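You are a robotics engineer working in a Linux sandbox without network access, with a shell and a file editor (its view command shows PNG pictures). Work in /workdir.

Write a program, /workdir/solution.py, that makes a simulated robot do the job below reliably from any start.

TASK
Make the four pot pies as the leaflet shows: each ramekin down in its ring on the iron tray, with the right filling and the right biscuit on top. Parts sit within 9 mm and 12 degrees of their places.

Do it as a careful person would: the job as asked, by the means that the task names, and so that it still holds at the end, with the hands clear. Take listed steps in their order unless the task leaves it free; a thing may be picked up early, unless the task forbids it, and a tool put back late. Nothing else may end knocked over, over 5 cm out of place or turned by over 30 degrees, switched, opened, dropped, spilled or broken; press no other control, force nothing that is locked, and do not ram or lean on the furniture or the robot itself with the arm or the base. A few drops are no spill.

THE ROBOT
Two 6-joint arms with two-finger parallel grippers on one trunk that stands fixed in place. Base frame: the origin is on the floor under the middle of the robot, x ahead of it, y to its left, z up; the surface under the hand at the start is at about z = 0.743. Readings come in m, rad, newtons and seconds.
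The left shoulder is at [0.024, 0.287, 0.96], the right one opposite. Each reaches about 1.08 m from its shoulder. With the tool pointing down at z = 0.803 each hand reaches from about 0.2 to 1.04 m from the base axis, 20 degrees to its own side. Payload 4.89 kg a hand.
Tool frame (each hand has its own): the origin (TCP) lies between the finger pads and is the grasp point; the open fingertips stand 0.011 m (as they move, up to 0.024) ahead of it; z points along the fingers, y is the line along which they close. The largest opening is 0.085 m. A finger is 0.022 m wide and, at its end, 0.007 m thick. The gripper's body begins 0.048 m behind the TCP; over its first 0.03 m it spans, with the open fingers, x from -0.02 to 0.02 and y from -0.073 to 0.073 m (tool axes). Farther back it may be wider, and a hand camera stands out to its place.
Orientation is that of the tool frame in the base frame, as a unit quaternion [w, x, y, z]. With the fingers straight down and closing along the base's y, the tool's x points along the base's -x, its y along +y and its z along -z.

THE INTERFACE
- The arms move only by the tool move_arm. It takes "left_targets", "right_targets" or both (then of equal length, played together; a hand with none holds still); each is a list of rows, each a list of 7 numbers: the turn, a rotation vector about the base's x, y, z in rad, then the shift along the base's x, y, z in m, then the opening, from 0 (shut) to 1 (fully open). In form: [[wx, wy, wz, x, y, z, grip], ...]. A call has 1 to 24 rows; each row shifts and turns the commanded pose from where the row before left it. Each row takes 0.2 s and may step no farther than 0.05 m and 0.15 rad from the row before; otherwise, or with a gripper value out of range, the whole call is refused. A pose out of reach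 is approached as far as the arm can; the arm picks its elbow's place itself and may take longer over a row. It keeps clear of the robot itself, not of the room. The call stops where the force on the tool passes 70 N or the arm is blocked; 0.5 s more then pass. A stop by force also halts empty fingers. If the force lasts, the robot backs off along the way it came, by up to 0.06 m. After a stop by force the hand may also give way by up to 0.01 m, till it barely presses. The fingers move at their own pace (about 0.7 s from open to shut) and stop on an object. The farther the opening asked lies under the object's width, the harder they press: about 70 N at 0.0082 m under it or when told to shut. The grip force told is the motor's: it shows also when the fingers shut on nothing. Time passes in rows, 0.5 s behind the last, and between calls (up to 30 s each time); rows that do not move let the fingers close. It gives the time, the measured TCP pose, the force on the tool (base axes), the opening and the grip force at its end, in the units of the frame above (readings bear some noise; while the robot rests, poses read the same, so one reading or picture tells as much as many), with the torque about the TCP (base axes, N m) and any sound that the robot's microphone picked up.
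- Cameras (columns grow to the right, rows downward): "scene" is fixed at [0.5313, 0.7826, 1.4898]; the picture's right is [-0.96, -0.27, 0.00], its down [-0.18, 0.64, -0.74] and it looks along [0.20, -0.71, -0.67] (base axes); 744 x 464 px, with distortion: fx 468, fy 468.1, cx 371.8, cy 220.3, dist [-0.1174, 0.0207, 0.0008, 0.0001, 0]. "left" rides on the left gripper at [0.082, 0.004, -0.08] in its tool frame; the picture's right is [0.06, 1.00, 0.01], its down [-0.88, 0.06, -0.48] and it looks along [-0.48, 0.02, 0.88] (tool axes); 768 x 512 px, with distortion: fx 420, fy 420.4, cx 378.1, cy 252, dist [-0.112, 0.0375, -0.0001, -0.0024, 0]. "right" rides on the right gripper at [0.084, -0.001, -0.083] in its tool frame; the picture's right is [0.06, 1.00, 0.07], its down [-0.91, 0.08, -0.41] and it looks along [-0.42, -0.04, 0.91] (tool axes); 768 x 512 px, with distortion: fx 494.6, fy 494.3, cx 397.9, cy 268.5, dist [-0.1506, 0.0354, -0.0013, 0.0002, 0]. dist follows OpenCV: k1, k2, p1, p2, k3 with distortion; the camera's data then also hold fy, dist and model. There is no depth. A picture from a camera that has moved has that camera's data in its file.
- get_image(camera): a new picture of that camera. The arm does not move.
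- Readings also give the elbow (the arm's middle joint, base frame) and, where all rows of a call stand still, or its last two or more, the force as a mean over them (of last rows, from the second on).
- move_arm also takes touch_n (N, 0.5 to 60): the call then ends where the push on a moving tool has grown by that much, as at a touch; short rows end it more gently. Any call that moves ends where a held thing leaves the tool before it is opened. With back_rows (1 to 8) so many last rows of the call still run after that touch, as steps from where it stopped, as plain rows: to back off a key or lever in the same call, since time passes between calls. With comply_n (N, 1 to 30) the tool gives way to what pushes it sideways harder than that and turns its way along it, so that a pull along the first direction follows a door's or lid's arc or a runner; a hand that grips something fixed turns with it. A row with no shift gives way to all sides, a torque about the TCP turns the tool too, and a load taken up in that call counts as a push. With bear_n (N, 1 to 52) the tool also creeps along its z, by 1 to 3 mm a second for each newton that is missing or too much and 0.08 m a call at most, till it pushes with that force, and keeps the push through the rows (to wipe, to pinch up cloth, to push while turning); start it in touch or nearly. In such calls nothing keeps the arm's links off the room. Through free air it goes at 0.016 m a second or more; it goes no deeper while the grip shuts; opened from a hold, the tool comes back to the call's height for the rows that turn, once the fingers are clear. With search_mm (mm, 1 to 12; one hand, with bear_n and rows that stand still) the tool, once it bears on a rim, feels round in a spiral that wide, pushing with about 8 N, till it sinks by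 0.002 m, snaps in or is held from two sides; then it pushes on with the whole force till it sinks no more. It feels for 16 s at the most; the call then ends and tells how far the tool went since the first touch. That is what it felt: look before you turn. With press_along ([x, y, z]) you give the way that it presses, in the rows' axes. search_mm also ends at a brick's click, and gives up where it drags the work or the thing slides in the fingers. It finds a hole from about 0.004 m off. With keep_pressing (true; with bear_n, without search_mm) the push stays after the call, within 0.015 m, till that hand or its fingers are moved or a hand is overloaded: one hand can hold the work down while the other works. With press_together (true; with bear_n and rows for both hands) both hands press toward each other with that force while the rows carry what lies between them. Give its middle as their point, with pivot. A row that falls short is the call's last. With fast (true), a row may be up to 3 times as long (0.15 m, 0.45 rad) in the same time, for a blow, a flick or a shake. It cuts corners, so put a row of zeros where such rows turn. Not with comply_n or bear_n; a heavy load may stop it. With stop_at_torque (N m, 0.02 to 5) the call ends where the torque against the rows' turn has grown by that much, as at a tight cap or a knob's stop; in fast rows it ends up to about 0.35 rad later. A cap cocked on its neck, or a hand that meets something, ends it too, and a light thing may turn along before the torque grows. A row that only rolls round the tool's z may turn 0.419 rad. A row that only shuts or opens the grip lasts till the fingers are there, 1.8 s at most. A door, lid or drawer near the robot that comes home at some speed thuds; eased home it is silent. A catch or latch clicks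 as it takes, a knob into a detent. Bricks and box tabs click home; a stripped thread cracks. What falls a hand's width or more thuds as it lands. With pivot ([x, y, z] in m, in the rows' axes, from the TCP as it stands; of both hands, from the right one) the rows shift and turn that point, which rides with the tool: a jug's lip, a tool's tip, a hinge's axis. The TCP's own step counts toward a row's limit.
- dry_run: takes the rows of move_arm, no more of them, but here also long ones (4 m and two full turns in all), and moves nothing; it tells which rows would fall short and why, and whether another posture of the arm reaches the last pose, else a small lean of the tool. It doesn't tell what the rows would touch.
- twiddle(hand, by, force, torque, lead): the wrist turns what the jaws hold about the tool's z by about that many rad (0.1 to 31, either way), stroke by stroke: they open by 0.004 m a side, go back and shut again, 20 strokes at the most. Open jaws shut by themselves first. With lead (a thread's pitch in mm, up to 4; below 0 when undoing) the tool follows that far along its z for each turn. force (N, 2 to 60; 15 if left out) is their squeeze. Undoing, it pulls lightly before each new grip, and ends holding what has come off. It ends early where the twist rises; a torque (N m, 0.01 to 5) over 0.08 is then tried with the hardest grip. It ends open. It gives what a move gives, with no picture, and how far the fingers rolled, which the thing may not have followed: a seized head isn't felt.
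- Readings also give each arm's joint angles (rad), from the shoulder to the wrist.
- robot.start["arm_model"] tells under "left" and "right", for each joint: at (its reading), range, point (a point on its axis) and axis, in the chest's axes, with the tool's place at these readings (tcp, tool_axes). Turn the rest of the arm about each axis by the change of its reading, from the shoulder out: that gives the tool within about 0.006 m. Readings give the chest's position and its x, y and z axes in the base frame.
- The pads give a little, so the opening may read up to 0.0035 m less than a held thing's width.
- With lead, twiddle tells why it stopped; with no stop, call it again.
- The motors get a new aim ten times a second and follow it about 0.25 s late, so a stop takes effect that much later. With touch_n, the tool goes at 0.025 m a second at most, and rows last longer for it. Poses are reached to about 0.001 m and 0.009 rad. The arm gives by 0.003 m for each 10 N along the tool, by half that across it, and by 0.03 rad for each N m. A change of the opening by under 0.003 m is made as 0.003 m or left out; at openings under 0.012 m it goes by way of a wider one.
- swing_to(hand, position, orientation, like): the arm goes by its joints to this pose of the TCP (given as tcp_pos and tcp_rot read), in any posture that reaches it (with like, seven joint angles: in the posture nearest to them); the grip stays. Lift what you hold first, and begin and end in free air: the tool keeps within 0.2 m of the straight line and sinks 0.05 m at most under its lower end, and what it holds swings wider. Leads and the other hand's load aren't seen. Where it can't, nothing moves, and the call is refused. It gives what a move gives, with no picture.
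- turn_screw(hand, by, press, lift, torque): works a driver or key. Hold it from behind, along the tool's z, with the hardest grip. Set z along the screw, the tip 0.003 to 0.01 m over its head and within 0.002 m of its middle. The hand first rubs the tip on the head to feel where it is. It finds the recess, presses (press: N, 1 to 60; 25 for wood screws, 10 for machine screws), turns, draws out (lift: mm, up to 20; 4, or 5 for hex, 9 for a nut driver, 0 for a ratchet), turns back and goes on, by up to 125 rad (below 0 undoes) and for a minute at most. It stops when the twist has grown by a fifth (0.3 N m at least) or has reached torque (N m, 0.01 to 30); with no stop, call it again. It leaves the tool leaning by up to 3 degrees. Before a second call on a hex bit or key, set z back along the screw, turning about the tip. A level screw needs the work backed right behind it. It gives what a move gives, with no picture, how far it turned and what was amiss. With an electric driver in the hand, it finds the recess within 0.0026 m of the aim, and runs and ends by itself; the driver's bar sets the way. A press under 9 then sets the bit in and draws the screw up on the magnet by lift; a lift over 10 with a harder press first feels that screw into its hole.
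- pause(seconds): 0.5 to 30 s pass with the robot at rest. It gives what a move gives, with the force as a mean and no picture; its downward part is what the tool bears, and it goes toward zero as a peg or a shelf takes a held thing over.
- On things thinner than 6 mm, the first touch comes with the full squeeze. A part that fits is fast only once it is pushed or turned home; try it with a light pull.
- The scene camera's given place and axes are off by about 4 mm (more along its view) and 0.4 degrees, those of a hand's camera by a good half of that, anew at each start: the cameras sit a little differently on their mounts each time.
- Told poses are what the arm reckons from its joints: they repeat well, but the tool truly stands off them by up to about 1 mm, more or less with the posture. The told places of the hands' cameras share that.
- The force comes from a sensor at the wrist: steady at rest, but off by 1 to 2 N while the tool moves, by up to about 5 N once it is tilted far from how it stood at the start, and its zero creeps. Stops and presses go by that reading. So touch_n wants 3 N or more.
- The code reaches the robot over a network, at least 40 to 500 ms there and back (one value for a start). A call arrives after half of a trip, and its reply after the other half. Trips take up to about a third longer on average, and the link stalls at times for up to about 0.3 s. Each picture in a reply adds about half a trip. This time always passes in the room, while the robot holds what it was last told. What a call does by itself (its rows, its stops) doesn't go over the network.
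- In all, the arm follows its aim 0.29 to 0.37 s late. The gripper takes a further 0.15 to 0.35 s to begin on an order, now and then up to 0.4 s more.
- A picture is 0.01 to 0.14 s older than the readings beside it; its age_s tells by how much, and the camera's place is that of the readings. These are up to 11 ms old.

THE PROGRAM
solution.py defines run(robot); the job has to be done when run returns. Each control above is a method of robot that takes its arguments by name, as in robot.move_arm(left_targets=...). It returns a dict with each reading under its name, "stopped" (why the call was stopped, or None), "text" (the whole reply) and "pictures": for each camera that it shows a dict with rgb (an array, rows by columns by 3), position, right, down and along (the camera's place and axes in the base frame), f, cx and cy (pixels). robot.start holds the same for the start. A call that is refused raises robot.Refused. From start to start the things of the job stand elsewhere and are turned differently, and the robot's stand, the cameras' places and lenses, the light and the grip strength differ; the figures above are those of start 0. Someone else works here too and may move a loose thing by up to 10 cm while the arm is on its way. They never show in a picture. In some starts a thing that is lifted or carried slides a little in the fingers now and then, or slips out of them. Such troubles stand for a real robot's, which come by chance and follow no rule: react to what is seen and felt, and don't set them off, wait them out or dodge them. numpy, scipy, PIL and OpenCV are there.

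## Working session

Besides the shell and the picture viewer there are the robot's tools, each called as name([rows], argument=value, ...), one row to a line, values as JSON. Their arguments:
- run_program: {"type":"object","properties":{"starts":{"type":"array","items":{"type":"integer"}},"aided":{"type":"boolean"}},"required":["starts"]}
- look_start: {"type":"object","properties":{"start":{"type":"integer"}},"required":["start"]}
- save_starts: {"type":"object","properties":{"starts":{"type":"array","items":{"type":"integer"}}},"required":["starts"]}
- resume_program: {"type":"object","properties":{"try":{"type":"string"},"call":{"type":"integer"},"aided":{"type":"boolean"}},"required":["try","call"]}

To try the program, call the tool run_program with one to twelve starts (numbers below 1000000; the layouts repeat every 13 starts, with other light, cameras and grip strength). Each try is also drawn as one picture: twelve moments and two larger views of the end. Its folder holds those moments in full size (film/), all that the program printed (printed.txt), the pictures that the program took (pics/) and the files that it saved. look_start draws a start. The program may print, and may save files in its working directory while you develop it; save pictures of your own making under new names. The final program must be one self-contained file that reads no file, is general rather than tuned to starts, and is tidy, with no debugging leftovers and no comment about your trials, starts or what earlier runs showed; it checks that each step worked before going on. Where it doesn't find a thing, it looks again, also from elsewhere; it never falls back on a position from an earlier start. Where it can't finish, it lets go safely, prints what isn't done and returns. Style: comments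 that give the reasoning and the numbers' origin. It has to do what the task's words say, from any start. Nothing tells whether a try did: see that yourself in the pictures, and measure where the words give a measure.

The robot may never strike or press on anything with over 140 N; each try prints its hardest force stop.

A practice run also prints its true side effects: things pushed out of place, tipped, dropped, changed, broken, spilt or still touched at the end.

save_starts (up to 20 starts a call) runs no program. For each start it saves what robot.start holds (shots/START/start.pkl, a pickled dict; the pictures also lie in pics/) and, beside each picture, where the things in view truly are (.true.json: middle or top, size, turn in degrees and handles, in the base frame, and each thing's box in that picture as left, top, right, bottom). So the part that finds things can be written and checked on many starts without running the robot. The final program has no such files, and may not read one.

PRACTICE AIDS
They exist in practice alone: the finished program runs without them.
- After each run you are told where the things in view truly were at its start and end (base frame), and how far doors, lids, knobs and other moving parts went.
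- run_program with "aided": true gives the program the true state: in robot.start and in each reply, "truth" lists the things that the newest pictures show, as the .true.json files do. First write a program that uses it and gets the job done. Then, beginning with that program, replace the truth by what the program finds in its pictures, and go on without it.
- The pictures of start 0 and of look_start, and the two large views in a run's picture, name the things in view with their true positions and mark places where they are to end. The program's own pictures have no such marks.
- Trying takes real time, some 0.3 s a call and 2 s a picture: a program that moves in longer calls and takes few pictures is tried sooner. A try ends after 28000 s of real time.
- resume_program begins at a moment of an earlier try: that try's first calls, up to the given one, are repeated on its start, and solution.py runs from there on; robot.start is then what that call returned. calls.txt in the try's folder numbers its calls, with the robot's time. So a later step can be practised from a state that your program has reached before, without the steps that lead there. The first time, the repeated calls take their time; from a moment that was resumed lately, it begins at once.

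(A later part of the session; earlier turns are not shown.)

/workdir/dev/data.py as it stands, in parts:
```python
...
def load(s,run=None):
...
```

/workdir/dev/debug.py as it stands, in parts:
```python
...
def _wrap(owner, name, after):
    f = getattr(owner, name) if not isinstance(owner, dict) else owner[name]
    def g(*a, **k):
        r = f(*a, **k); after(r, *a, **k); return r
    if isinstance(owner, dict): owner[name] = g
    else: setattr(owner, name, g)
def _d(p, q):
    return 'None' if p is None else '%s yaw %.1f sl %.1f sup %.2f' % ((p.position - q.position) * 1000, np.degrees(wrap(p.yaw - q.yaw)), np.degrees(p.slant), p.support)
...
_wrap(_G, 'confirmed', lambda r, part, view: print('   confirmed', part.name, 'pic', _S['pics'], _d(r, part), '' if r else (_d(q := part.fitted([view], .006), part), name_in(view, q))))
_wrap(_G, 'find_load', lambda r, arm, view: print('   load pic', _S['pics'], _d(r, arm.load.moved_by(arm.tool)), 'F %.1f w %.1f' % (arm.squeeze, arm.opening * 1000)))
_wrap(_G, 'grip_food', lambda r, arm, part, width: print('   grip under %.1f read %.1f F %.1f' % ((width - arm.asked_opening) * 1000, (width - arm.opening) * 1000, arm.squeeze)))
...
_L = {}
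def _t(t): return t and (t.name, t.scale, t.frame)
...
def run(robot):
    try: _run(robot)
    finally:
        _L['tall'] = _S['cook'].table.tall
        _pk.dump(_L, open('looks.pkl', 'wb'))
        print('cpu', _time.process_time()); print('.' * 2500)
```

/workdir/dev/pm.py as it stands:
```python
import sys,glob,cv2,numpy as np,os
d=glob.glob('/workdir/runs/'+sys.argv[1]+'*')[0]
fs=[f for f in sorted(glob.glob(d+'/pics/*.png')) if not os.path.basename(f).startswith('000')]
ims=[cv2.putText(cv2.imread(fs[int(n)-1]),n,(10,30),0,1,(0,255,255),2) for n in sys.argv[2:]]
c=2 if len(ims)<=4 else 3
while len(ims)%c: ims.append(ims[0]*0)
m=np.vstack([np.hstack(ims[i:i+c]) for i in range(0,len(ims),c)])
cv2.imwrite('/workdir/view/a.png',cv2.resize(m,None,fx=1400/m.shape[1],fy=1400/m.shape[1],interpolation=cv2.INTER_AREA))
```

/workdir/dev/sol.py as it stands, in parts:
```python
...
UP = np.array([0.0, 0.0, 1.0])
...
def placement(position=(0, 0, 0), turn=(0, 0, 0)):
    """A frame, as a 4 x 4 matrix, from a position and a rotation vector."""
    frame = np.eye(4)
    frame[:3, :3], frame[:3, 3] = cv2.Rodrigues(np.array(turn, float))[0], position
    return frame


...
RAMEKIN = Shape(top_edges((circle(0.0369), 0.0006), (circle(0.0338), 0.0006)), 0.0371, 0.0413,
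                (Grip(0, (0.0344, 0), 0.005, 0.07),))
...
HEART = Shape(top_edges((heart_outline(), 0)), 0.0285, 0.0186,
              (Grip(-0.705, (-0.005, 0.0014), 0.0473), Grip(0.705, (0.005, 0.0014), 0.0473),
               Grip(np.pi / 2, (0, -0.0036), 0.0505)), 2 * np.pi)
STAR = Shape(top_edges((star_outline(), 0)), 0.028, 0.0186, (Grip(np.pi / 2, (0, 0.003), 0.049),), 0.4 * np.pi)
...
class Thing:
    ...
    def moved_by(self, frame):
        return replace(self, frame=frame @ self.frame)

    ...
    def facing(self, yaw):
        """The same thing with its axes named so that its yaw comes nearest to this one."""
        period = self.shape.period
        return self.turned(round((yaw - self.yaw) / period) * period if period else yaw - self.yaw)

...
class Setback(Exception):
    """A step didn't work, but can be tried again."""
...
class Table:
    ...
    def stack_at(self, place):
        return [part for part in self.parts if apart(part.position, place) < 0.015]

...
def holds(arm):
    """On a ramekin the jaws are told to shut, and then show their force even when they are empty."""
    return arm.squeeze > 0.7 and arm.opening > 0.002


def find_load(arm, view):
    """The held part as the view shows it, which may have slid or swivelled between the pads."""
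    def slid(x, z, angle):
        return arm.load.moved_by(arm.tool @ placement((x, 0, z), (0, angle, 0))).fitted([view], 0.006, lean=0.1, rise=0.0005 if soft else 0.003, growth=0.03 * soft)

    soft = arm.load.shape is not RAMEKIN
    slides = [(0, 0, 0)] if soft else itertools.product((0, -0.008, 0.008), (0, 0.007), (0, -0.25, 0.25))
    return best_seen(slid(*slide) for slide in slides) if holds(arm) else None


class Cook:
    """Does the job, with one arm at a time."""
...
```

run_program(starts=[14,15,22], aided=true)

```text
start 14: the program ran to its end; ended at 2022 s after 841 calls; force stops 0; side effects: none; picture: runs/009_start14/film.png
truly, at the start (base frame, m): iron pie tray middle [0.753, 0.082, 0.75], turned -177.0 degrees; white ramekin middle [0.619, 0.273, 0.759], turned -110.0 degrees; white ramekin middle [0.726, 0.409, 0.759], turned 36.0 degrees; red ramekin middle [0.828, 0.453, 0.759], turned -174.0 degrees; blue ramekin middle [0.923, 0.351, 0.759], turned 164.0 degrees; gravy filling middle [0.678, -0.153, 0.76], turned 3.0 degrees; gravy filling middle [0.827, -0.279, 0.76], turned -139.0 degrees; vegetable filling middle [0.905, -0.223, 0.76], turned -51.0 degrees; vegetable filling middle [0.748, -0.096, 0.76], turned -48.0 degrees; round biscuit middle [0.799, -0.202, 0.756], turned -85.0 degrees; round biscuit middle [0.839, -0.109, 0.756], turned 2.0 degrees; heart biscuit middle [0.712, -0.251, 0.756], turned 103.0 degrees; star biscuit middle [0.793, -0.468, 0.747], turned -109.0 degrees; coarse salt jar middle [0.634, -0.372, 0.793], turned 99.0 degrees; pastry board middle [0.8, -0.218, 0.742], turned -68.0 degrees
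truly, at the end (base frame, m): iron pie tray middle [0.754, 0.082, 0.75], turned -177.0 degrees; white ramekin middle [0.814, 0.031, 0.764], turned -108.0 degrees; white ramekin middle [0.702, 0.026, 0.764], turned 35.0 degrees; red ramekin middle [0.807, 0.136, 0.764], turned -170.0 degrees; blue ramekin middle [0.697, 0.131, 0.764], turned 170.0 degrees; gravy filling middle [0.814, 0.032, 0.762], turned 0.0 degrees; gravy filling middle [0.702, 0.025, 0.762], turned -150.0 degrees; vegetable filling middle [0.697, 0.131, 0.762], turned -49.0 degrees; vegetable filling middle [0.808, 0.136, 0.762], turned -45.0 degrees; round biscuit middle [0.799, -0.202, 0.756], turned -85.0 degrees; round biscuit middle [0.839, -0.11, 0.756], turned 2.0 degrees; heart biscuit middle [0.712, -0.251, 0.756], turned 103.0 degrees; star biscuit middle [0.793, -0.468, 0.747], turned -109.0 degrees; coarse salt jar middle [0.634, -0.372, 0.793], turned 99.0 degrees
..........................................................................................................................................................................................................................................................................................................................................................................................................................................................................................................................................................................................................................................................................................................................................................................................................................................................................................................................................................................................................................................................................................................................................................................................................................................................................................................................................................................................................................................................................................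.........................................................................................................................................................................................................................................................................................................................................................................................................................................................................................................................................................................................................................................................................................................................................................................................................................................................................................................................................................................................................................................................................................................

start 15: the program ran to its end; ended at 2303 s after 874 calls; force stops 0; side effects: none; picture: runs/009_start15/film.png
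truly, at the start (base frame, m): iron pie tray middle [0.83, -0.036, 0.744], turned -176.0 degrees; white ramekin middle [0.696, 0.276, 0.753], turned -127.0 degrees; white ramekin middle [0.764, 0.169, 0.753], turned 39.0 degrees; red ramekin middle [1.054, 0.161, 0.753], turned -121.0 degrees; blue ramekin middle [0.971, 0.29, 0.753], turned 35.0 degrees; gravy filling middle [0.771, -0.427, 0.754], turned -85.0 degrees; vegetable filling middle [0.758, -0.506, 0.754], turned -179.0 degrees; vegetable filling middle [0.882, -0.375, 0.754], turned 33.0 degrees; gravy filling middle [0.668, -0.333, 0.754], turned -161.0 degrees; round biscuit middle [0.749, -0.34, 0.749], turned 18.0 degrees; round biscuit middle [0.681, -0.426, 0.749], turned -166.0 degrees; heart biscuit middle [0.852, -0.295, 0.749], turned -163.0 degrees; star biscuit middle [0.636, -0.557, 0.748], turned -122.0 degrees; pastry board middle [0.764, -0.411, 0.736], turned -81.0 degrees
truly, at the end (base frame, m): iron pie tray middle [0.83, -0.036, 0.744], turned -176.0 degrees; white ramekin middle [0.696, 0.276, 0.753], turned -127.0 degrees; white ramekin middle [0.764, 0.169, 0.753], turned 39.0 degrees; red ramekin middle [1.054, 0.161, 0.753], turned -121.0 degrees; blue ramekin middle [0.971, 0.29, 0.753], turned 35.0 degrees; gravy filling middle [0.771, -0.427, 0.754], turned -85.0 degrees; vegetable filling middle [0.758, -0.506, 0.754], turned -179.0 degrees; vegetable filling middle [0.882, -0.375, 0.754], turned 33.0 degrees; gravy filling middle [0.668, -0.333, 0.754], turned -161.0 degrees; round biscuit middle [0.749, -0.34, 0.749], turned 18.0 degrees; round biscuit middle [0.681, -0.426, 0.749], turned -166.0 degrees; heart biscuit middle [0.852, -0.295, 0.749], turned -163.0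 degrees; star biscuit middle [0.636, -0.557, 0.748], turned -122.0 degrees
....................................................................................................................................................................................................................................................................................................................................................................................................................................................................................................................................................................................................................................................................................................................................................................................................................................................................................................................................................................................................................................................................................................................................................................................................................................................................................................................................................................................................................................................................................................................................................................................................................................................................................................................................................................................................................................................................................................................................................................................................................................................................................................................................................................................................................................................................................................................................................................................................................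...............................................................................................................................................................................

start 22: the program ran to its end; ended at 831 s after 392 calls; force stops 0; side effects: none; picture: runs/009_start22/film.png
truly, at the start (base frame, m): iron pie tray middle [0.865, -0.062, 0.752], turned -109.0 degrees; white ramekin middle [0.986, 0.153, 0.761], turned -137.0 degrees; white ramekin middle [1.023, 0.29, 0.761], turned -33.0 degrees; red ramekin middle [0.881, 0.371, 0.761], turned 79.0 degrees; blue ramekin middle [0.986, -0.416, 0.769], turned 18.0 degrees; vegetable filling middle [0.89, -0.332, 0.763], turned 67.0 degrees; vegetable filling middle [0.957, -0.314, 0.763], turned -148.0 degrees; gravy filling middle [0.815, 0.275, 0.755], turned -34.0 degrees; gravy filling middle [0.853, -0.402, 0.763], turned -173.0 degrees; round biscuit middle [0.786, -0.302, 0.758], turned -144.0 degrees; round biscuit middle [0.834, -0.467, 0.758], turned -18.0 degrees; heart biscuit middle [0.79, -0.382, 0.758], turned -11.0 degrees; star biscuit middle [0.66, -0.383, 0.75], turned -4.0 degrees; pastry board middle [0.867, -0.393, 0.745], turned -104.0 degrees
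truly, at the end (base frame, m): iron pie tray middle [0.865, -0.062, 0.752], turned -109.0 degrees; white ramekin middle [0.93, -0.029, 0.766], turned -144.0 degrees; white ramekin middle [0.897, -0.128, 0.766], turned -51.0 degrees; red ramekin middle [0.835, 0.004, 0.766], turned 86.0 degrees; blue ramekin middle [0.803, -0.095, 0.766], turned 13.0 degrees; vegetable filling middle [0.891, -0.332, 0.763], turned 67.0 degrees; vegetable filling middle [0.931, -0.029, 0.764], turned -151.0 degrees; gravy filling middle [0.815, 0.275, 0.755], turned -34.0 degrees; gravy filling middle [0.853, -0.402, 0.763], turned -173.0 degrees; round biscuit middle [0.786, -0.302, 0.758], turned -144.0 degrees; round biscuit middle [0.834, -0.467, 0.758], turned -18.0 degrees; heart biscuit middle [0.79, -0.382, 0.758], turned -11.0 degrees; star biscuit middle [0.66, -0.383, 0.75], turned -4.0 degrees
........................................................................................................................................................................................................................................................................................................................................................................................................................................................................................................................................................................................................................................................................................................................................................................................................................................................................................................................................................................................................................................................................................................................................................................................................................................................................................................................................................................................................................................................................................................................................................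...........................................................................................................................................................................................................................................................................................................................................................................................................................................................................................................................................................................................................................................................................................................................................................................................................................................................................................................................................................................................................................................
```

```bash
cd /workdir; sed -i "s/print('\.' \* 2500)/print(' ' * 2500)/" dev/debug.py; for s in 14 15 22; do echo == $s; grep -v '^\.\.\.' runs/009_start$s/printed.txt | sed 's/np.float64//g; s/array//g; s/stopped in row [0-9]* ([a-z]* hand)://' | cut -c1-170 | head -$([ $s = 14 ] && echo 62 || ([ $s = 15 ] && echo 14 || echo 52)); done
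```

```text
== 14
survey (([752.2,  81.9, 737.7]), (-176.8), (1.045)) 12 [([-2.1,  0. ,  0.7]), ([ 2.2, -0.1, -0.9])]
recipe 30 [('wr', 0), ('wr', 0), ('rr', 0), ('br', 0), ('gf', 0), ('gf', 0), ('vf', 0), ('vf', 0), ('rb', 0), ('rb', 0), ('hb', 0), ('sb', 0)]
t 137 call 66 plan white ramekin [617.9 272.4 779.8] ('left', (0.02), ([ 0., -4.,  0.]), ([3.2]))
   confirmed white ramekin pic 31 [ 0.8  0.1 -0. ] yaw 0.0 sl 0.3 sup 0.96 
   load pic 32 [-1.8  1.7  2.8] yaw -0.0 sl 1.4 sup 0.95 F 44.4 w 5.6
   aim [ 1.4 -0.4  0. ] yaw -0.1 sl 0.0 sup 0.00
   follow [ 0.5  0.4 13.7] [-0.2  0.  -0. ] [-0.2  0.1 -0.1]  the force on the tool changed
   confirmed white ramekin pic 33 [ 2.1 -2.1 -0.9] yaw 0.0 sl 0.6 sup 0.92 
t 162 call 78 plan white ramekin [725.6 408.3 779.4] ('left', (0.02), ([-0., -4.,  0.]), ([3.2]))
   confirmed white ramekin pic 34 [0.7 0.3 0.5] yaw 0.0 sl 0.3 sup 0.97 
   load pic 35 [-2.   2.5  2.8] yaw 1.2 sl 2.0 sup 0.96 F 43.7 w 5.6
   aim [ 0.9 -0.2  0. ] yaw -0.1 sl 0.0 sup 0.00
   follow [-0.2  0.2 18. ] [ 0.2  0.1 -0.1] [-0.5  0.3 -1.7]  the force on the tool changed 
   confirmed white ramekin pic 36 [ 0.1 -1.9 -0.8] yaw 0.0 sl 0.4 sup 0.90 
t 187 call 90 plan red ramekin [827.5 452.  780.3] ('left', (0.02), ([-0., -4.,  0.]), ([3.2]))
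   confirmed red ramekin pic 37 [ 0.8 -0.2 -0.8] yaw -0.0 sl 0.2 sup 0.94 
   load pic 38 [-1.5  2.1  3.2] yaw 1.3 sl 2.3 sup 0.96 F 44.1 w 5.6
   aim [ 0.1 -1.1  0. ] yaw -0.1 sl 0.0 sup 0.00
   follow [-0.5  0.8 19.8] [ 0.2  0.1 -0.1] [-0.7  2.  -0.4]  the force on the tool changed 
   confirmed red ramekin pic 39 [ 2.4 -0.  -1. ] yaw 0.0 sl 0.6 sup 0.98 
t 211 call 102 plan blue ramekin [922.3 349.8 779.7] ('left', (0.02), ([60., -4.,  0.]), ([63.2]))
   confirmed blue ramekin pic 40 [ 0.8  0.5 -0.2] yaw -0.0 sl 0.3 sup 1.00 
   load pic 41 [-0.4  0.9  2. ] yaw -1.2 sl 1.7 sup 0.99 F 44.2 w 5.6
   aim [1.4 0.3 0. ] yaw -0.0 sl 0.0 sup 0.00
   follow [ 0.1 -0.4 18.2] [0.3 0.1 0. ] [-0.7  0.  -0.7]  the force on the tool changed 
   confirmed blue ramekin pic 42 [ 0.1  0.3 -1. ] yaw 0.0 sl 0.3 sup 0.99 
t 236 call 115 plan gravy filling [ 677.8 -154.   774.6] ('left', (0.02), ([60.,  0.,  0.]), ([63.2]))
   confirmed gravy filling pic 43 [-0.6  0.4 -0.1] yaw 0.0 sl 0.5 sup 0.93 
   grip under 4.5 read 3.1 F 4.3
   load pic 44 None F 4.1 w 54.4
Looking again, because the gravy filling isn't in the fingers as it was gripped.
around 48 [ 676.8 -153.5] 12 [('vegetable filling', ([747.6, -96.4, 773.7]), 1), ('heart biscuit', ([ 708.4, -252.8,  764.3]), 1), ('gravy filling', ([ 826.8, -279.2,  77
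t 285 call 137 plan gravy filling [ 677.9 -154.   776.4] ('left', (0.04), ([45.,  0.,  0.]), ([48.2]))
   confirmed gravy filling pic 49 [-1.2 -0.4 -1.7] yaw 0.0 sl 0.8 sup 0.90 
   grip under 4.5 read 3.1 F 4.7
   load pic 50 None F 4.2 w 54.4
Looking again, because the gravy filling isn't in the fingers as it was gripped.
around 54 [ 677.3 -154.5] 12 [('vegetable filling', ([747.6, -96.4, 773.7]), 1), ('heart biscuit', ([ 708.4, -252.8,  764.3]), 1), ('gravy filling', ([ 826.8, -279.2,  77
t 349 call 161 plan gravy filling [ 678.7 -155.3  774.3] ('left', (0.04), ([45.,  0.,  0.]), ([48.2]))
   confirmed gravy filling pic 55 [-1.8  0.   0.3] yaw 0.0 sl 0.7 sup 0.90 
   grip under 4.5 read 3.1 F 4.6
   load pic 56 None F 4.1 w 54.1
Looking again, because the gravy filling isn't in the fingers as it was gripped.
around 60 [ 676.2 -154.8] 12 [('vegetable filling', ([747.6, -96.4, 773.7]), 1), ('heart biscuit', ([ 708.4, -252.8,  764.3]), 1), ('gravy filling', ([ 826.8, -279.2,  77
t 414 call 185 plan gravy filling [ 678.1 -155.7  775. ] ('left', (0.04), ([45.,  0.,  0.]), ([48.2]))
   confirmed gravy filling pic 61 [-1.4 -0.  -0.4] yaw 0.0 sl 0.4 sup 0.89 
   grip under 4.5 read 3.1 F 4.2
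   load pic 62 None F 3.4 w 54.1
Looking again, because the gravy filling isn't in the fingers as it was gripped.
around 66 [ 676.8 -156.3] 12 [('vegetable filling', ([747.6, -96.4, 773.7]), 1), ('heart biscuit', ([ 708.4, -252.8,  764.3]), 1), ('gravy filling', ([ 826.8, -279.2,  77
t 479 call 209 plan gravy filling [ 677.9 -156.6  775.6] ('left', (0.04), ([45.,  0.,  0.]), ([48.2]))
   confirmed gravy filling pic 67 [-1.  -0.3 -0.9] yaw 0.0 sl 0.7 sup 0.89 
   grip under 4.5 read 3.4 F 4.2
   load pic 68 None F 3.4 w 54.1
Looking again, because the gravy filling isn't in the fingers as it was gripped.
around 72 [ 676.4 -156.8] 12 [('vegetable filling', ([747.6, -96.4, 773.7]), 1), ('heart biscuit', ([ 708.4, -252.8,  764.3]), 1), ('gravy filling', ([ 826.8, -279.2,  77
t 544 call 233 plan gravy filling [ 677.6 -156.9  776.3] ('left', (0.04), ([45.,  0.,  0.]), ([48.2]))
   confirmed gravy filling pic 73 [ 0.2 -0.1 -2.9] yaw -0.0 sl 3.4 sup 0.89 
   grip under 4.5 read 3.1 F 3.2
   load pic 74 None F 3.1 w 54.4
Looking again, because the gravy filling isn't in the fingers as it was gripped.
around 78 [ 677.8 -156.8] 12 [('vegetable filling', ([747.6, -96.4, 773.7]), 1), ('heart biscuit', ([ 708.4, -252.8,  764.3]), 1), ('gravy filling', ([ 826.8, -279.2,  77
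== 15
survey (([829.2, -35.8, 732.1]), (-175.6), (1.027)) 12 [([ 2.2, -2.7,  3.5]), ([1.5, 0.6, 1.9])]
recipe 30 [('wr', 0), ('wr', 0), ('rr', 0), ('br', 0), ('gf', 0), ('vf', 0), ('vf', 0), ('gf', 0), ('rb', 0), ('rb', 0), ('hb', 0), ('sb', 0)]
t 129 call 64 plan white ramekin [764.3 168.2 773.7] ('right', (0.03), ([-15.,   4.,   0.]), ([-10.6]))
   confirmed white ramekin pic 31 None ('[ 0.2  1.  -1. ] yaw -0.0 sl 0.7 sup 0.72', 'blue ramekin')
Looking again, because the white ramekin isn't where it was.
around 35 [756.1 134.6] 12 [('white ramekin', ([695.9, 275.1, 774.1]), 1), ('white ramekin', ([764.3, 168.1, 774.1]), 0)]
t 163 call 80 plan white ramekin [764.3 168.1 774.1] ('right', (0.04), ([-15.,   4.,   0.]), ([-10.6]))
   confirmed white ramekin pic 36 None ('[ 0.1  1.1 -1.3] yaw -0.0 sl 0.6 sup 0.75', 'blue ramekin')
Looking again, because the white ramekin isn't where it was.
around 40 [755.7 134.4] 12 [('white ramekin', ([695.9, 275.1, 774.1]), 1), ('white ramekin', ([764.4, 167.9, 774.2]), 0)]
t 211 call 98 plan white ramekin [764.4 167.9 774.2] ('right', (0.04), ([-15.,   4.,   0.]), ([-10.6]))
   confirmed white ramekin pic 41 None ('[ 0.5  0.7 -1.7] yaw -0.0 sl 2.4 sup 0.69', 'blue ramekin')
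Looking again, because the white ramekin isn't where it was.
around 45 [755.6 134.6] 12 [('white ramekin', ([695.9, 275.1, 774.1]), 1), ('white ramekin', ([764.5, 168.2, 773.5]), 0)]
== 22
survey (([865.1, -61.9, 741. ]), (-108.7), (0.977)) 12 [([1.2, 0.8, 1.4]), ([ 1.8,  0.1, -1.8])]
recipe 30 [('wr', 0), ('wr', 0), ('rr', 0), ('br', 0), ('vf', 0), ('vf', 0), ('gf', 0), ('gf', 0), ('rb', 0), ('rb', 90), ('hb', 0), ('sb', 0)]
t 139 call 66 plan white ramekin [986.2 153.2 780.5] ('left', (0.38), ([-45.,   4.,  20.]), ([-48.7]))
   confirmed white ramekin pic 31 [ 0.  -0.1  0.6] yaw -0.0 sl 0.2 sup 0.91 
   load pic 32 [-3.  -2.2  2.7] yaw -0.0 sl 1.1 sup 0.93 F 75.2 w 5.9
Looking again, because the place for the white ramekin isn't where it was.
   follow [ 0.9 -0.5 12.8] [-0.2 -0.  -0. ] [2.  0.4 0.9]  the force on the tool changed
around 36 [959.4 131.8] 12 [('white ramekin', ([1023.2,  290.2,  780.6]), 0), ('white ramekin', ([987.3, 151.4, 780.7]), 0)]
survey (([865.1, -61.9, 741.4]), (-108.7), (0.977)) 12 [([1.2, 0.8, 0.8]), ([ 1.9,  0.1, -1.8])]
t 280 call 145 plan white ramekin [987.6 151.5 781. ] ('left', (0.4), ([-45.,   4.,  20.]), ([-48.7]))
   confirmed white ramekin pic 65 [-0.3  0.1  0.7] yaw -0.0 sl 0.3 sup 0.94 
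   load pic 66 [-2.5 -0.7  2.7] yaw 0.0 sl 0.8 sup 0.95 F 75.3 w 6.5
Looking again, because the place for the white ramekin isn't where it was.
   follow [ 0.5 -0.6 11.8] [-0.1  0.  -0.1] [1.4 0.5 0.6]  the force on the tool changed
around 70 [960.5 131.1] 12 [('white ramekin', ([1023.1,  290.2,  781.1]), 0), ('white ramekin', ([988. , 149.9, 781.4]), 0)]
survey (([865. , -61.8, 742. ]), (-108.7), (0.976)) 12 [([1.6, 0.7, 0.9]), ([ 2.2, -0.2, -2.3])]
t 454 call 227 plan white ramekin [988.3 149.9 781.3] ('left', (0.4), ([-45.,   4.,  20.]), ([-48.7]))
   confirmed white ramekin pic 99 None ('[ 10.8  -3.7 -11.7] yaw -0.0 sl 6.1 sup 0.27', 'white ramekin')
Looking again, because the white ramekin isn't where it was.
around 103 [960.1 128.6] 12 [('white ramekin', ([1023.1,  290.2,  781.2]), 0), ('white ramekin', ([1028.5,  193.7,  781.9]), 1)]
t 506 call 242 plan white ramekin [1028.5  193.7  781.9] ('left', (0.41), ([-45.,   4.,  20.]), ([-48.7]))
   confirmed white ramekin pic 104 [ 0.6 -0.2 -0.3] yaw -0.0 sl 0.2 sup 0.98 
   load pic 105 [-3.7 -1.3  2.8] yaw 0.0 sl 0.9 sup 0.93 F 74.7 w 5.9
   aim [ 1.4 -1.   0. ] yaw 0.1 sl 0.0 sup 0.00
   follow [-0.5 -0.1 16. ] [0.  0.3 0.2] [ 1.3  0.  -1.2]  the force on the tool changed 
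   confirmed white ramekin pic 106 [ 0.5  0.8 -0.6] yaw 0.0 sl 0.2 sup 0.95 
t 534 call 254 plan white ramekin [1023.1  290.2  781.2] ('left', (0.44), ([-60.,   4.,  20.]), ([-78.7]))
   confirmed white ramekin pic 107 [ 0.5 -0.   0.1] yaw -0.0 sl 0.4 sup 0.95 
   load pic 108 [-2.7  1.5  2.3] yaw -1.1 sl 1.2 sup 0.98 F 75.3 w 6.5
   aim [-0.2 -1.5  0. ] yaw -0.1 sl 0.0 sup 0.00
   follow [-0.1 -0.1 13.2] [0.4 0.  0.1] [1.6 0.2 0.8]  the force on the tool changed 
   confirmed white ramekin pic 109 [ 2.2 -1.  -1.1] yaw 0.0 sl 0.2 sup 0.99 
t 561 call 267 plan red ramekin [881.5 371.3 781.7] ('left', (0.03), ([-75.,   4.,   0.]), ([-78.7]))
   confirmed red ramekin pic 110 [-0.1 -0.1 -0.2] yaw -0.0 sl 0.3 sup 0.92 
   load pic 111 [-4.   3.2  3.4] yaw -0.0 sl 2.5 sup 0.82 F 73.5 w 5.7
   aim [ 0.3 -0.2  0. ] yaw 0.0 sl 0.0 sup 0.00
   follow [ 0.3  0.6 23.9] [-0.1  0.1  0.2] [ 1.1 -0.3  0.5]  the force on the tool changed 
   confirmed red ramekin pic 112 [-0.8  2.4 -0.8] yaw 0.0 sl 0.5 sup 0.85 
t 587 call 280 plan blue ramekin [ 987.  -416.4  789.7] ('right', (0.05), ([60., -4.,  0.]), ([56.3]))
   confirmed blue ramekin pic 113 [-0.3 -0.2  0.5] yaw 0.0 sl 0.2 sup 0.91 
   load pic 114 [-1.2  0.2  1. ] yaw -0.0 sl 0.9 sup 0.97 F 73.5 w 5.7
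   aim [0.8 0.2 0. ] yaw -0.2 sl 0.0 sup 0.00
   follow [-0.8 -0.3 14.2] [ 0.1  0.2 -0.1] [ 0.3 -0.4 -1.4]  the force on the tool changed
   confirmed blue ramekin pic 115 [-0.7 -0.7  0.2] yaw 0.0 sl 0.3 sup 0.96 
t 623 call 295 plan vegetable filling [ 958.1 -314.2  776.1] ('right', (0.37), ([30.,  0., 20.]), ([26.3]))
   confirmed vegetable filling pic 116 [-0.5 -0.   1.3] yaw -0.0 sl 0.6 sup 0.94 
   grip under 4.5 read 3.2 F 3.6
   load pic 117 [-0.9  1.  -0.1] yaw -0.0 sl 2.1 sup 0.76 F 2.2 w 50.5
   aim [ 2.9 -0.6  0. ] yaw 0.0 sl 0.0 sup 0.00
   confirmed vegetable filling pic 118 [-0.3  0.1  0.6] yaw 0.0 sl 2.4 sup 0.81 
t 647 call 307 plan vegetable filling [ 890.9 -332.2  776. ] ('right', (0.04), ([30.,  0.,  0.]), ([26.3]))
   confirmed vegetable filling pic 119 [-0.7 -0.3  1.7] yaw 0.0 sl 0.1 sup 0.97 
```

```bash
cd /workdir && f() { grep -v '^\.\.\.' runs/$1/printed.txt | sed 's/np.float64//g; s/array//g; s/stopped in row [0-9]* ([a-z]* hand)://' | cut -c1-150; }; f 009_start14 | grep -v around | grep -n -B1 -A3 -E "aim|biscuit pic" | tail -n +22 | head -60 | cut -d: -f2- | cut -d- -f2- | grep -v -E "plan|^-?$"; f 009_start22 | tail -n +53; python dev/pm.py 009_start15 31 32; cp view/a.png view/b.png; python dev/pm.py 009_start14 38 44; cp view/a.png view/c.png;  python dev/pm.py 009_start22 32 120; python -c "
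import cv2,numpy as np
cv2.imwrite('view/a.png',cv2.resize(np.vstack([cv2.imread('view/%s.png'%k) for k in 'bca']),None,fx=.85,fy=.85,interpolation=cv2.INTER_AREA))"
```

```text
   confirmed blue ramekin pic 42 [ 0.1  0.3 -1. ] yaw 0.0 sl 0.3 sup 0.99 
   load pic 152 [0.7 0.2 0.1] yaw 0.0 sl 4.5 sup 0.73 F 3.6 w 54.4
2.7  0. ] yaw 0.0 sl 0.0 sup 0.00
   confirmed gravy filling pic 153 [-0.4 -0.1  0.1] yaw 0.0 sl 3.0 sup 0.79 
   confirmed gravy filling pic 154 [-0.5  0.5  1. ] yaw 0.0 sl 2.1 sup 0.84 
   load pic 155 [-0.2  0.1 -0. ] yaw -0.0 sl 2.5 sup 0.79 F 3.9 w 54.7
1.5  0. ] yaw 0.0 sl 0.0 sup 0.00
   confirmed gravy filling pic 156 [ 2.  -1.6 -4.5] yaw 0.0 sl 1.0 sup 0.93 
   follow [-2.1  0.2 -0.2] [-0.1 -0.4  0.1] [ 0.1  0.7 -0.1] None
   load pic 158 [-1.5 -0.2  0. ] yaw 0.0 sl 3.1 sup 0.76 F 4.3 w 54.4
1.6  0. ] yaw 0.0 sl 0.0 sup 0.00
   confirmed vegetable filling pic 159 [ 1.4 -0.4 -2.3] yaw 0.0 sl 1.8 sup 0.93 
   confirmed vegetable filling pic 160 [0.2 0.4 2. ] yaw -0.0 sl 0.6 sup 0.99 
   load pic 161 [0.2 0.2 0. ] yaw 0.0 sl 0.9 sup 0.98 F 4.0 w 54.4
   aim [2.4 0.5 0. ] yaw 0.0 sl 0.0 sup 0.00
   confirmed vegetable filling pic 162 [-1.7  0.5  1.7] yaw 0.0 sl 5.0 sup 0.87 
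0.   1.6] yaw -0.0 sl 0.2 sup 0.78 
   grip under 0.8 read -0.0 F 2.8
   load pic 164 None F 2.0 w 55.7
Looking again, because the round biscuit isn't in the fingers as it was gripped.
2.5 -2.8  3.7] yaw 0.0 sl 4.0 sup 0.63', None)
Looking again, because the round biscuit isn't where it was.
2.6 -3.   3.8] yaw 0.0 sl 4.1 sup 0.61', None)
Looking again, because the round biscuit isn't where it was.
2.4 -3.   3.7] yaw 0.0 sl 4.2 sup 0.63', None)
Looking again, because the round biscuit isn't where it was.
2.3 -3.   3. ] yaw -0.0 sl 4.2 sup 0.64', None)
Looking again, because the round biscuit isn't where it was.
2.5 -2.8  3.4] yaw -0.0 sl 4.1 sup 0.63', None)
Looking again, because the round biscuit isn't where it was.
2.6 -3.1  3.8] yaw 0.0 sl 3.9 sup 0.63', None)
Looking again, because the round biscuit isn't where it was.
2.7 -2.7  3.6] yaw -0.0 sl 4.1 sup 0.64', None)
Looking again, because the round biscuit isn't where it was.
2.7 -2.7  3.7] yaw -0.0 sl 4.2 sup 0.61', None)
Looking again, because the round biscuit isn't where it was.
2.7 -3.   3.9] yaw -0.0 sl 4.2 sup 0.65', None)
Looking again, because the round biscuit isn't where it was.
2.8 -2.8  4.1] yaw 0.0 sl 4.1 sup 0.63', None)
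Looking again, because the round biscuit isn't where it was.
   grip under 5.7 read 4.6 F 3.7
   load pic 120 [-0.7  0.2 -0. ] yaw -0.0 sl 0.6 sup 0.98 F 3.3 w 48.9
Looking again, because the place for the vegetable filling isn't where it was.
around 124 [ 889.9 -332.5] 12 [('heart biscuit', ([ 790.9, -378.8,  766.4]), 0), ('gravy filling', ([ 853. , -402.2,  776.8]), 1), ('round biscuit', (
survey (([865.8, -61.9, 740.6]), (-108.8), (0.977)) 11 [([1.3, 0.8, 1. ]), ([ 1.7,  0.1, -1.7])]
Not finished, because no red ramekin can be found. Not in place: red ramekin, vegetable filling, gravy filling, gravy filling, round biscuit, round bi
cpu 121.30586193
```

View /workdir/view/a.png

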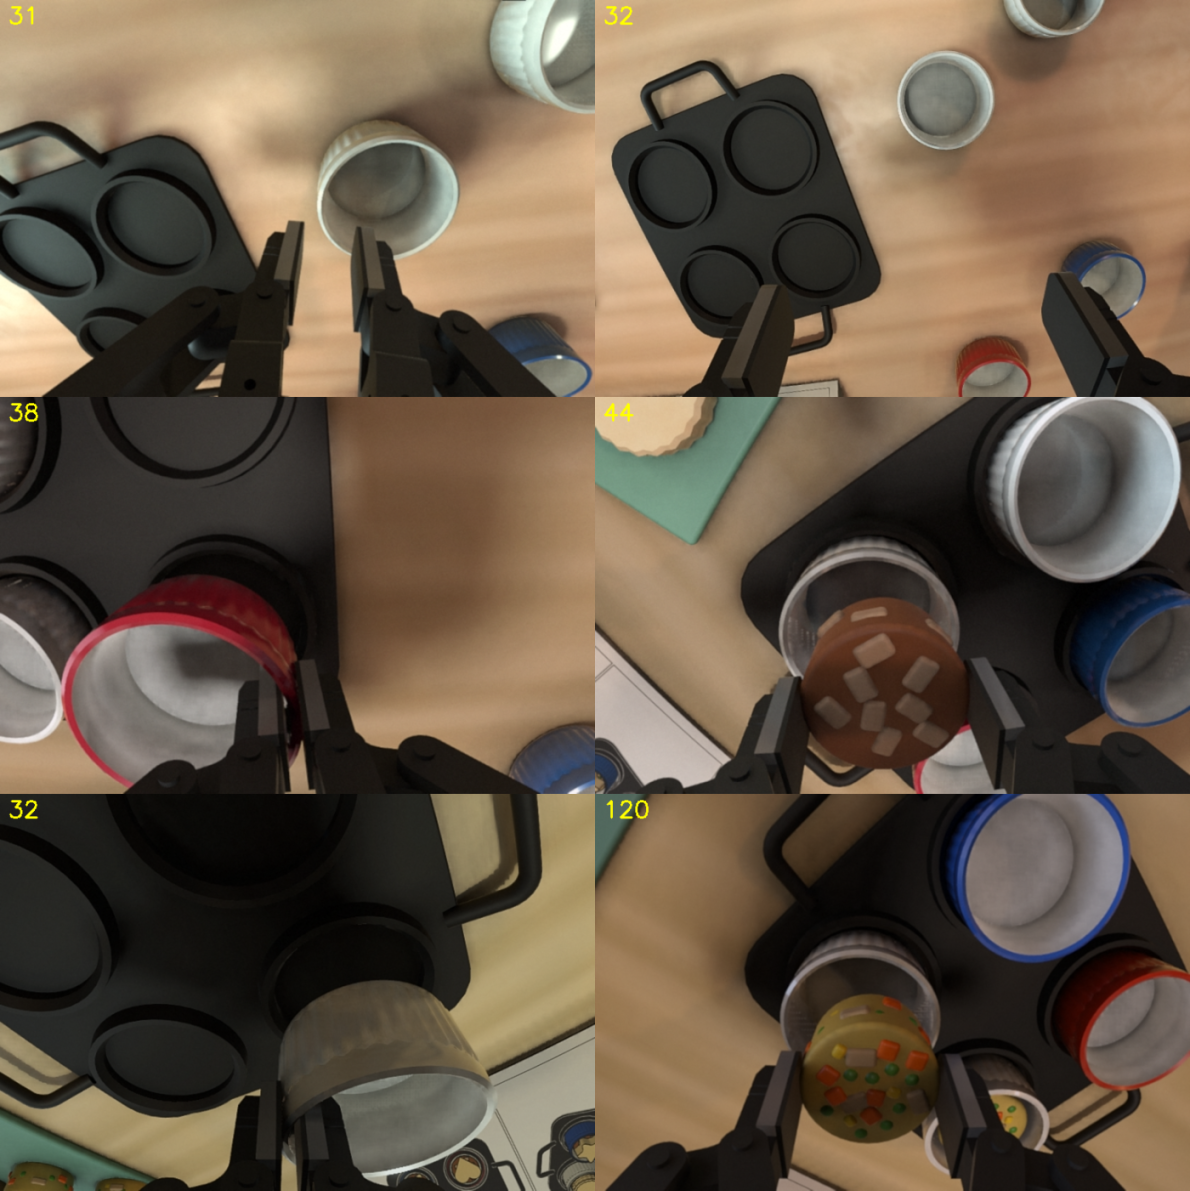

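```bash
cd /workdir && python - <<'EOF'
import pickle
L=pickle.load(open('runs/009_start14/looks.pkl','rb'))
print([t for t in L[164]['truth'] if 'round' in t['name']][:1],[t for t in L[164]['truth'] if 'tray' in t['name']])
EOF
cat > dev/truthy.py <<'EOF'


# ---- dev: truth overrides
MAX_MOVES = 18
def _true(part, reach):
    best = None
    for t in _L[_S['pics']]['truth']:
        if t['name'] != part.name: continue
        f = placement([*t['centre'][:2], t['centre'][2] + part.height / 2], np.radians(t['yaw']) * UP) @ placement([0, -{HEART: -.0036, STAR: .0027}.get(part.shape, 0) * part.scale, 0])
        q = replace(part, frame=f, support=1.).facing(part.yaw)
        d = np.linalg.norm(q.position - part.position)
        if d < reach and t['tilt'] < 25: reach, best = d, q
    return best
confirmed = lambda part, view: _true(part, .012)
find_load = lambda arm, view: _true(arm.load.moved_by(arm.tool), .02) if holds(arm) else None
def _aim(self, goal, view):
    rim = [p for p in self.table.stack_at(goal.position) if p.shape is RAMEKIN]
    if not rim: return goal
    base = _true(rim[0], .012)
    if not base: self.tray_in_doubt = True; raise Setback('base moved')
    return goal.moved_by(placement((base.position - goal.position) * [1, 1, 0]))
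Cook.aim = _aim
def _c(r, part, view):
    _L[_S['pics']].update(expect=_t(part), seen=_t(r)); print('   confirmed', part.name, 'pic', _S['pics'], _d(r, part))
def _h(r, arm, view):
    _L[_S['pics']].update(held=_t(r)); print('   load pic', _S['pics'], _d(r, arm.load.moved_by(arm.tool)), 'F %.1f w %.1f' % (arm.squeeze, arm.opening * 1000))
_wrap(_G, 'confirmed', _c); _wrap(_G, 'find_load', _h)
_wrap(Cook, 'aim', lambda r, c, goal, view: _L[_S['pics']].update(goal=_t(goal), aim=_t(r)))
EOF
cat dev/sol.py dev/debug.py dev/truthy.py > solution.py; python -c "import solution"
```

```text
[{'name': 'round biscuit', 'centre': [0.799, -0.202, 0.756], 'size': [0.056, 0.056, 0.019], 'yaw': -85.0, 'tilt': 0, 'foot_top_z': [0.746, 0.766]}] [{'name': 'iron pie tray', 'centre': [0.754, 0.082, 0.75], 'size': [0.304, 0.218, 0.027], 'yaw': -177.0, 'tilt': 0, 'foot_top_z': [0.736, 0.763]}]
```

run_program(starts=[26,27,28,29,30,38], aided=true)

```text
start 26: the program ran to its end; ended at 828 s after 431 calls; force stops 0; side effects: none; picture: runs/010_start26/film.png
truly, at the start (base frame, m): iron pie tray middle [0.848, 0.003, 0.754], turned -68.0 degrees; white ramekin middle [0.724, 0.264, 0.764], turned -20.0 degrees; white ramekin middle [0.843, 0.44, 0.764], turned -124.0 degrees; red ramekin middle [0.644, 0.417, 0.764], turned -72.0 degrees; blue ramekin middle [0.928, 0.28, 0.764], turned -74.0 degrees; vegetable filling middle [0.759, -0.216, 0.765], turned 69.0 degrees; gravy filling middle [0.85, -0.381, 0.765], turned 179.0 degrees; gravy filling middle [0.956, -0.309, 0.765], turned -94.0 degrees; vegetable filling middle [0.848, -0.212, 0.765], turned -95.0 degrees; round biscuit middle [0.865, -0.284, 0.76], turned -43.0 degrees; round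 biscuit middle [0.741, -0.297, 0.76], turned 149.0 degrees; heart biscuit middle [0.932, -0.237, 0.76], turned -29.0 degrees; star biscuit middle [0.849, -0.501, 0.752], turned 67.0 degrees; pastry board middle [0.846, -0.304, 0.747], turned -98.0 degrees
truly, at the end (base frame, m): iron pie tray middle [0.848, 0.003, 0.754], turned -68.0 degrees; white ramekin middle [0.874, 0.071, 0.768], turned -29.0 degrees; white ramekin middle [0.914, -0.026, 0.768], turned -132.0 degrees; red ramekin middle [0.782, 0.033, 0.768], turned -63.0 degrees; blue ramekin middle [0.822, -0.065, 0.768], turned -66.0 degrees; vegetable filling middle [0.821, -0.064, 0.766], turned 77.0 degrees; gravy filling middle [0.782, 0.033, 0.766], turned -174.0 degrees; vegetable filling middle [0.873, 0.07, 0.766], turned -42.0 degrees; round biscuit middle [0.874, 0.071, 0.789], turned -50.0 degrees; round biscuit middle [0.914, -0.025, 0.789], turned 141.0 degrees; heart biscuit middle [0.778, 0.031, 0.789], turned -68.0 degrees; star biscuit middle [0.819, -0.065, 0.789], turned 76.0 degrees

start 27: the program ran to its end; ended at 648 s after 317 calls; force stops 0; side effects: none; picture: runs/010_start27/film.png
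truly, at the start (base frame, m): iron pie tray middle [0.753, 0.082, 0.75], turned -177.0 degrees; white ramekin middle [0.619, 0.273, 0.759], turned -110.0 degrees; white ramekin middle [0.726, 0.409, 0.759], turned 36.0 degrees; red ramekin middle [0.828, 0.453, 0.759], turned -174.0 degrees; blue ramekin middle [0.923, 0.351, 0.759], turned 164.0 degrees; gravy filling middle [0.678, -0.153, 0.76], turned 3.0 degrees; gravy filling middle [0.827, -0.279, 0.76], turned -139.0 degrees; vegetable filling middle [0.905, -0.223, 0.76], turned -51.0 degrees; vegetable filling middle [0.748, -0.096, 0.76], turned -48.0 degrees; round biscuit middle [0.799, -0.202, 0.756], turned -85.0 degrees; round biscuit middle [0.839, -0.109, 0.756], turned 2.0 degrees; heart biscuit middle [0.712, -0.251, 0.756], turned 103.0 degrees; star biscuit middle [0.793, -0.468, 0.747], turned -109.0 degrees; coarse salt jar middle [0.634, -0.372, 0.793], turned 99.0 degrees; pastry board middle [0.8, -0.218, 0.742], turned -68.0 degrees
truly, at the end (base frame, m): iron pie tray middle [0.753, 0.082, 0.75], turned -177.0 degrees; white ramekin middle [0.811, 0.032, 0.764], turned -107.0 degrees; white ramekin middle [0.701, 0.028, 0.764], turned 37.0 degrees; red ramekin middle [0.806, 0.137, 0.764], turned -171.0 degrees; blue ramekin middle [0.695, 0.131, 0.764], turned 167.0 degrees; gravy filling middle [0.812, 0.032, 0.762], turned 4.0 degrees; gravy filling middle [0.827, -0.279, 0.76], turned -139.0 degrees; vegetable filling middle [0.905, -0.223, 0.76], turned -51.0 degrees; vegetable filling middle [0.748, -0.096, 0.76], turned -48.0 degrees; round biscuit middle [0.799, -0.202, 0.756], turned -85.0 degrees; round biscuit middle [0.839, -0.109, 0.756], turned 2.0 degrees; heart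 biscuit middle [0.712, -0.251, 0.756], turned 103.0 degrees; star biscuit middle [0.793, -0.468, 0.747], turned -109.0 degrees; coarse salt jar middle [0.634, -0.372, 0.793], turned 99.0 degrees

start 28: the program ran to its end; ended at 820 s after 422 calls; force stops 0; side effects: none; picture: runs/010_start28/film.png
truly, at the start (base frame, m): iron pie tray middle [0.83, -0.036, 0.744], turned -176.0 degrees; white ramekin middle [0.696, 0.276, 0.753], turned -127.0 degrees; white ramekin middle [0.764, 0.169, 0.753], turned 39.0 degrees; red ramekin middle [1.054, 0.161, 0.753], turned -121.0 degrees; blue ramekin middle [0.971, 0.29, 0.753], turned 35.0 degrees; gravy filling middle [0.771, -0.427, 0.754], turned -85.0 degrees; vegetable filling middle [0.758, -0.506, 0.754], turned -179.0 degrees; vegetable filling middle [0.882, -0.375, 0.754], turned 33.0 degrees; gravy filling middle [0.668, -0.333, 0.754], turned -161.0 degrees; round biscuit middle [0.749, -0.34, 0.749], turned 18.0 degrees; round biscuit middle [0.681, -0.426, 0.749], turned -166.0 degrees; heart biscuit middle [0.852, -0.295, 0.749], turned -163.0 degrees; star biscuit middle [0.636, -0.557, 0.748], turned -122.0 degrees; pastry board middle [0.764, -0.411, 0.736], turned -81.0 degrees
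truly, at the end (base frame, m): iron pie tray middle [0.83, -0.036, 0.744], turned -176.0 degrees; white ramekin middle [0.78, -0.091, 0.758], turned -121.0 degrees; white ramekin middle [0.887, -0.083, 0.758], turned 45.0 degrees; red ramekin middle [0.879, 0.019, 0.758], turned -117.0 degrees; blue ramekin middle [0.771, 0.011, 0.758], turned 41.0 degrees; gravy filling middle [0.771, 0.012, 0.756], turned -81.0 degrees; vegetable filling middle [0.879, 0.022, 0.756], turned 169.0 degrees; vegetable filling middle [0.78, -0.092, 0.756], turned 38.0 degrees; gravy filling middle [0.887, -0.083, 0.756], turned -157.0 degrees; round biscuit middle [0.887, -0.083, 0.78], turned 22.0 degrees; round biscuit middle [0.781, -0.091, 0.78], turned -161.0 degrees; heart biscuit middle [0.878, 0.024, 0.78], turned -176.0 degrees; star biscuit middle [0.775, 0.011, 0.78], turned -102.0 degrees

start 29: the program ran to its end; ended at 949 s after 428 calls; force stops 0; side effects: none; picture: runs/010_start29/film.png
truly, at the start (base frame, m): iron pie tray middle [0.828, 0.102, 0.748], turned -82.0 degrees; white ramekin middle [0.673, 0.303, 0.757], turned -3.0 degrees; white ramekin middle [0.874, 0.334, 0.757], turned 15.0 degrees; red ramekin middle [0.883, 0.468, 0.757], turned 177.0 degrees; blue ramekin middle [0.656, 0.438, 0.757], turned 142.0 degrees; vegetable filling middle [0.73, -0.132, 0.757], turned -19.0 degrees; vegetable filling middle [0.808, -0.243, 0.757], turned 172.0 degrees; gravy filling middle [1.019, -0.2, 0.75], turned 50.0 degrees; gravy filling middle [0.93, -0.147, 0.757], turned -142.0 degrees; round biscuit middle [0.836, -0.131, 0.753], turned -143.0 degrees; round biscuit middle [0.83, -0.319, 0.753], turned 33.0 degrees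; heart biscuit middle [0.734, -0.199, 0.753], turned 4.0 degrees; star biscuit middle [0.852, -0.427, 0.746], turned -85.0 degrees; square onion jar middle [0.656, -0.047, 0.789], turned -110.0 degrees; pastry board middle [0.813, -0.232, 0.74], turned -101.0 degrees
truly, at the end (base frame, m): iron pie tray middle [0.828, 0.102, 0.748], turned -82.0 degrees; white ramekin middle [0.886, 0.058, 0.762], turned -8.0 degrees; white ramekin middle [0.87, 0.16, 0.762], turned 10.0 degrees; red ramekin middle [0.773, 0.146, 0.762], turned 172.0 degrees; blue ramekin middle [0.788, 0.042, 0.762], turned 135.0 degrees; vegetable filling middle [0.872, 0.159, 0.76], turned -57.0 degrees; vegetable filling middle [0.885, 0.059, 0.76], turned 144.0 degrees; gravy filling middle [0.788, 0.043, 0.76], turned 162.0 degrees; gravy filling middle [0.773, 0.145, 0.76], turned -149.0 degrees; round biscuit middle [0.87, 0.16, 0.782], turned -150.0 degrees; round biscuit middle [0.887, 0.059, 0.782], turned 41.0 degrees; heart biscuit middle [0.769, 0.147, 0.782], turned -79.0 degrees; star biscuit middle [0.79, 0.042, 0.782], turned -83.0 degrees

start 30: the program ran to its end; ended at 891 s after 426 calls; force stops 0; side effects: none; picture: runs/010_start30/film.png
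truly, at the start (base frame, m): iron pie tray middle [0.722, 0.093, 0.754], turned 93.0 degrees; white ramekin middle [0.641, 0.327, 0.763], turned -66.0 degrees; white ramekin middle [0.777, 0.322, 0.763], turned -160.0 degrees; red ramekin middle [0.942, 0.446, 0.763], turned -101.0 degrees; blue ramekin middle [0.779, 0.501, 0.763], turned 30.0 degrees; gravy filling middle [0.786, -0.174, 0.764], turned 14.0 degrees; gravy filling middle [0.946, -0.281, 0.764], turned 101.0 degrees; vegetable filling middle [0.82, -0.329, 0.764], turned -66.0 degrees; vegetable filling middle [0.683, -0.2, 0.764], turned -84.0 degrees; round biscuit middle [0.8, -0.263, 0.759], turned 60.0 degrees; round biscuit middle [0.863, -0.147, 0.759], turned 29.0 degrees; heart biscuit middle [0.702, -0.286, 0.759], turned -116.0 degrees; star biscuit middle [0.741, -0.458, 0.752], turned -7.0 degrees; pastry board middle [0.814, -0.248, 0.746], turned -77.0 degrees
truly, at the end (base frame, m): iron pie tray middle [0.722, 0.093, 0.754], turned 93.0 degrees; white ramekin middle [0.775, 0.043, 0.768], turned -61.0 degrees; white ramekin middle [0.77, 0.147, 0.768], turned -157.0 degrees; red ramekin middle [0.671, 0.144, 0.768], turned 125.0 degrees; blue ramekin middle [0.675, 0.038, 0.768], turned 33.0 degrees; gravy filling middle [0.77, 0.148, 0.766], turned 18.0 degrees; gravy filling middle [0.775, 0.042, 0.766], turned 105.0 degrees; vegetable filling middle [0.672, 0.036, 0.766], turned -64.0 degrees; vegetable filling middle [0.672, 0.143, 0.766], turned -97.0 degrees; round biscuit middle [0.775, 0.043, 0.789], turned 62.0 degrees; round biscuit middle [0.77, 0.147, 0.789], turned 32.0 degrees; heart biscuit middle [0.668, 0.144, 0.789], turned -87.0 degrees; star biscuit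 middle [0.676, 0.041, 0.789], turned -17.0 degrees

start 38: the program ran to its end; ended at 911 s after 448 calls; force stops 0; side effects: none; picture: runs/010_start38/film.png
truly, at the start (base frame, m): iron pie tray middle [0.842, -0.13, 0.75], turned 179.0 degrees; white ramekin middle [0.687, 0.374, 0.761], turned 50.0 degrees; white ramekin middle [0.973, 0.193, 0.761], turned -63.0 degrees; red ramekin middle [0.872, -0.445, 0.769], turned 48.0 degrees; blue ramekin middle [0.677, 0.113, 0.761], turned -9.0 degrees; vegetable filling middle [0.684, -0.51, 0.761], turned -91.0 degrees; vegetable filling middle [0.676, -0.421, 0.761], turned 128.0 degrees; gravy filling middle [0.821, 0.231, 0.753], turned 56.0 degrees; gravy filling middle [0.78, -0.503, 0.761], turned 148.0 degrees; round biscuit middle [0.757, -0.415, 0.756], turned 17.0 degrees; round biscuit middle [0.678, -0.347, 0.756], turned -75.0 degrees; heart biscuit middle [0.88, -0.294, 0.756], turned 25.0 degrees; star biscuit middle [0.749, -0.297, 0.756], turned 25.0 degrees; hot sauce bottle middle [0.757, -0.644, 0.834], turned -102.0 degrees; pastry board middle [0.768, -0.409, 0.742], turned -88.0 degrees
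truly, at the end (base frame, m): iron pie tray middle [0.842, -0.13, 0.75], turned 179.0 degrees; white ramekin middle [0.901, -0.075, 0.766], turned 51.0 degrees; white ramekin middle [0.785, -0.073, 0.766], turned -64.0 degrees; red ramekin middle [0.783, -0.184, 0.766], turned 31.0 degrees; blue ramekin middle [0.899, -0.186, 0.766], turned -12.0 degrees; vegetable filling middle [0.905, -0.076, 0.764], turned -49.0 degrees; vegetable filling middle [0.785, -0.074, 0.764], turned 125.0 degrees; gravy filling middle [0.899, -0.186, 0.764], turned 54.0 degrees; gravy filling middle [0.783, -0.183, 0.764], turned 148.0 degrees; round biscuit middle [0.901, -0.075, 0.789], turned 16.0 degrees; round biscuit middle [0.785, -0.073, 0.789], turned -76.0 degrees; heart biscuit middle [0.783, -0.188, 0.789], turned -2.0 degrees; star biscuit middle [0.899, -0.184, 0.789], turned -1.0 degrees; hot sauce bottle middle [0.757, -0.644, 0.834], turned -102.0 degrees
```

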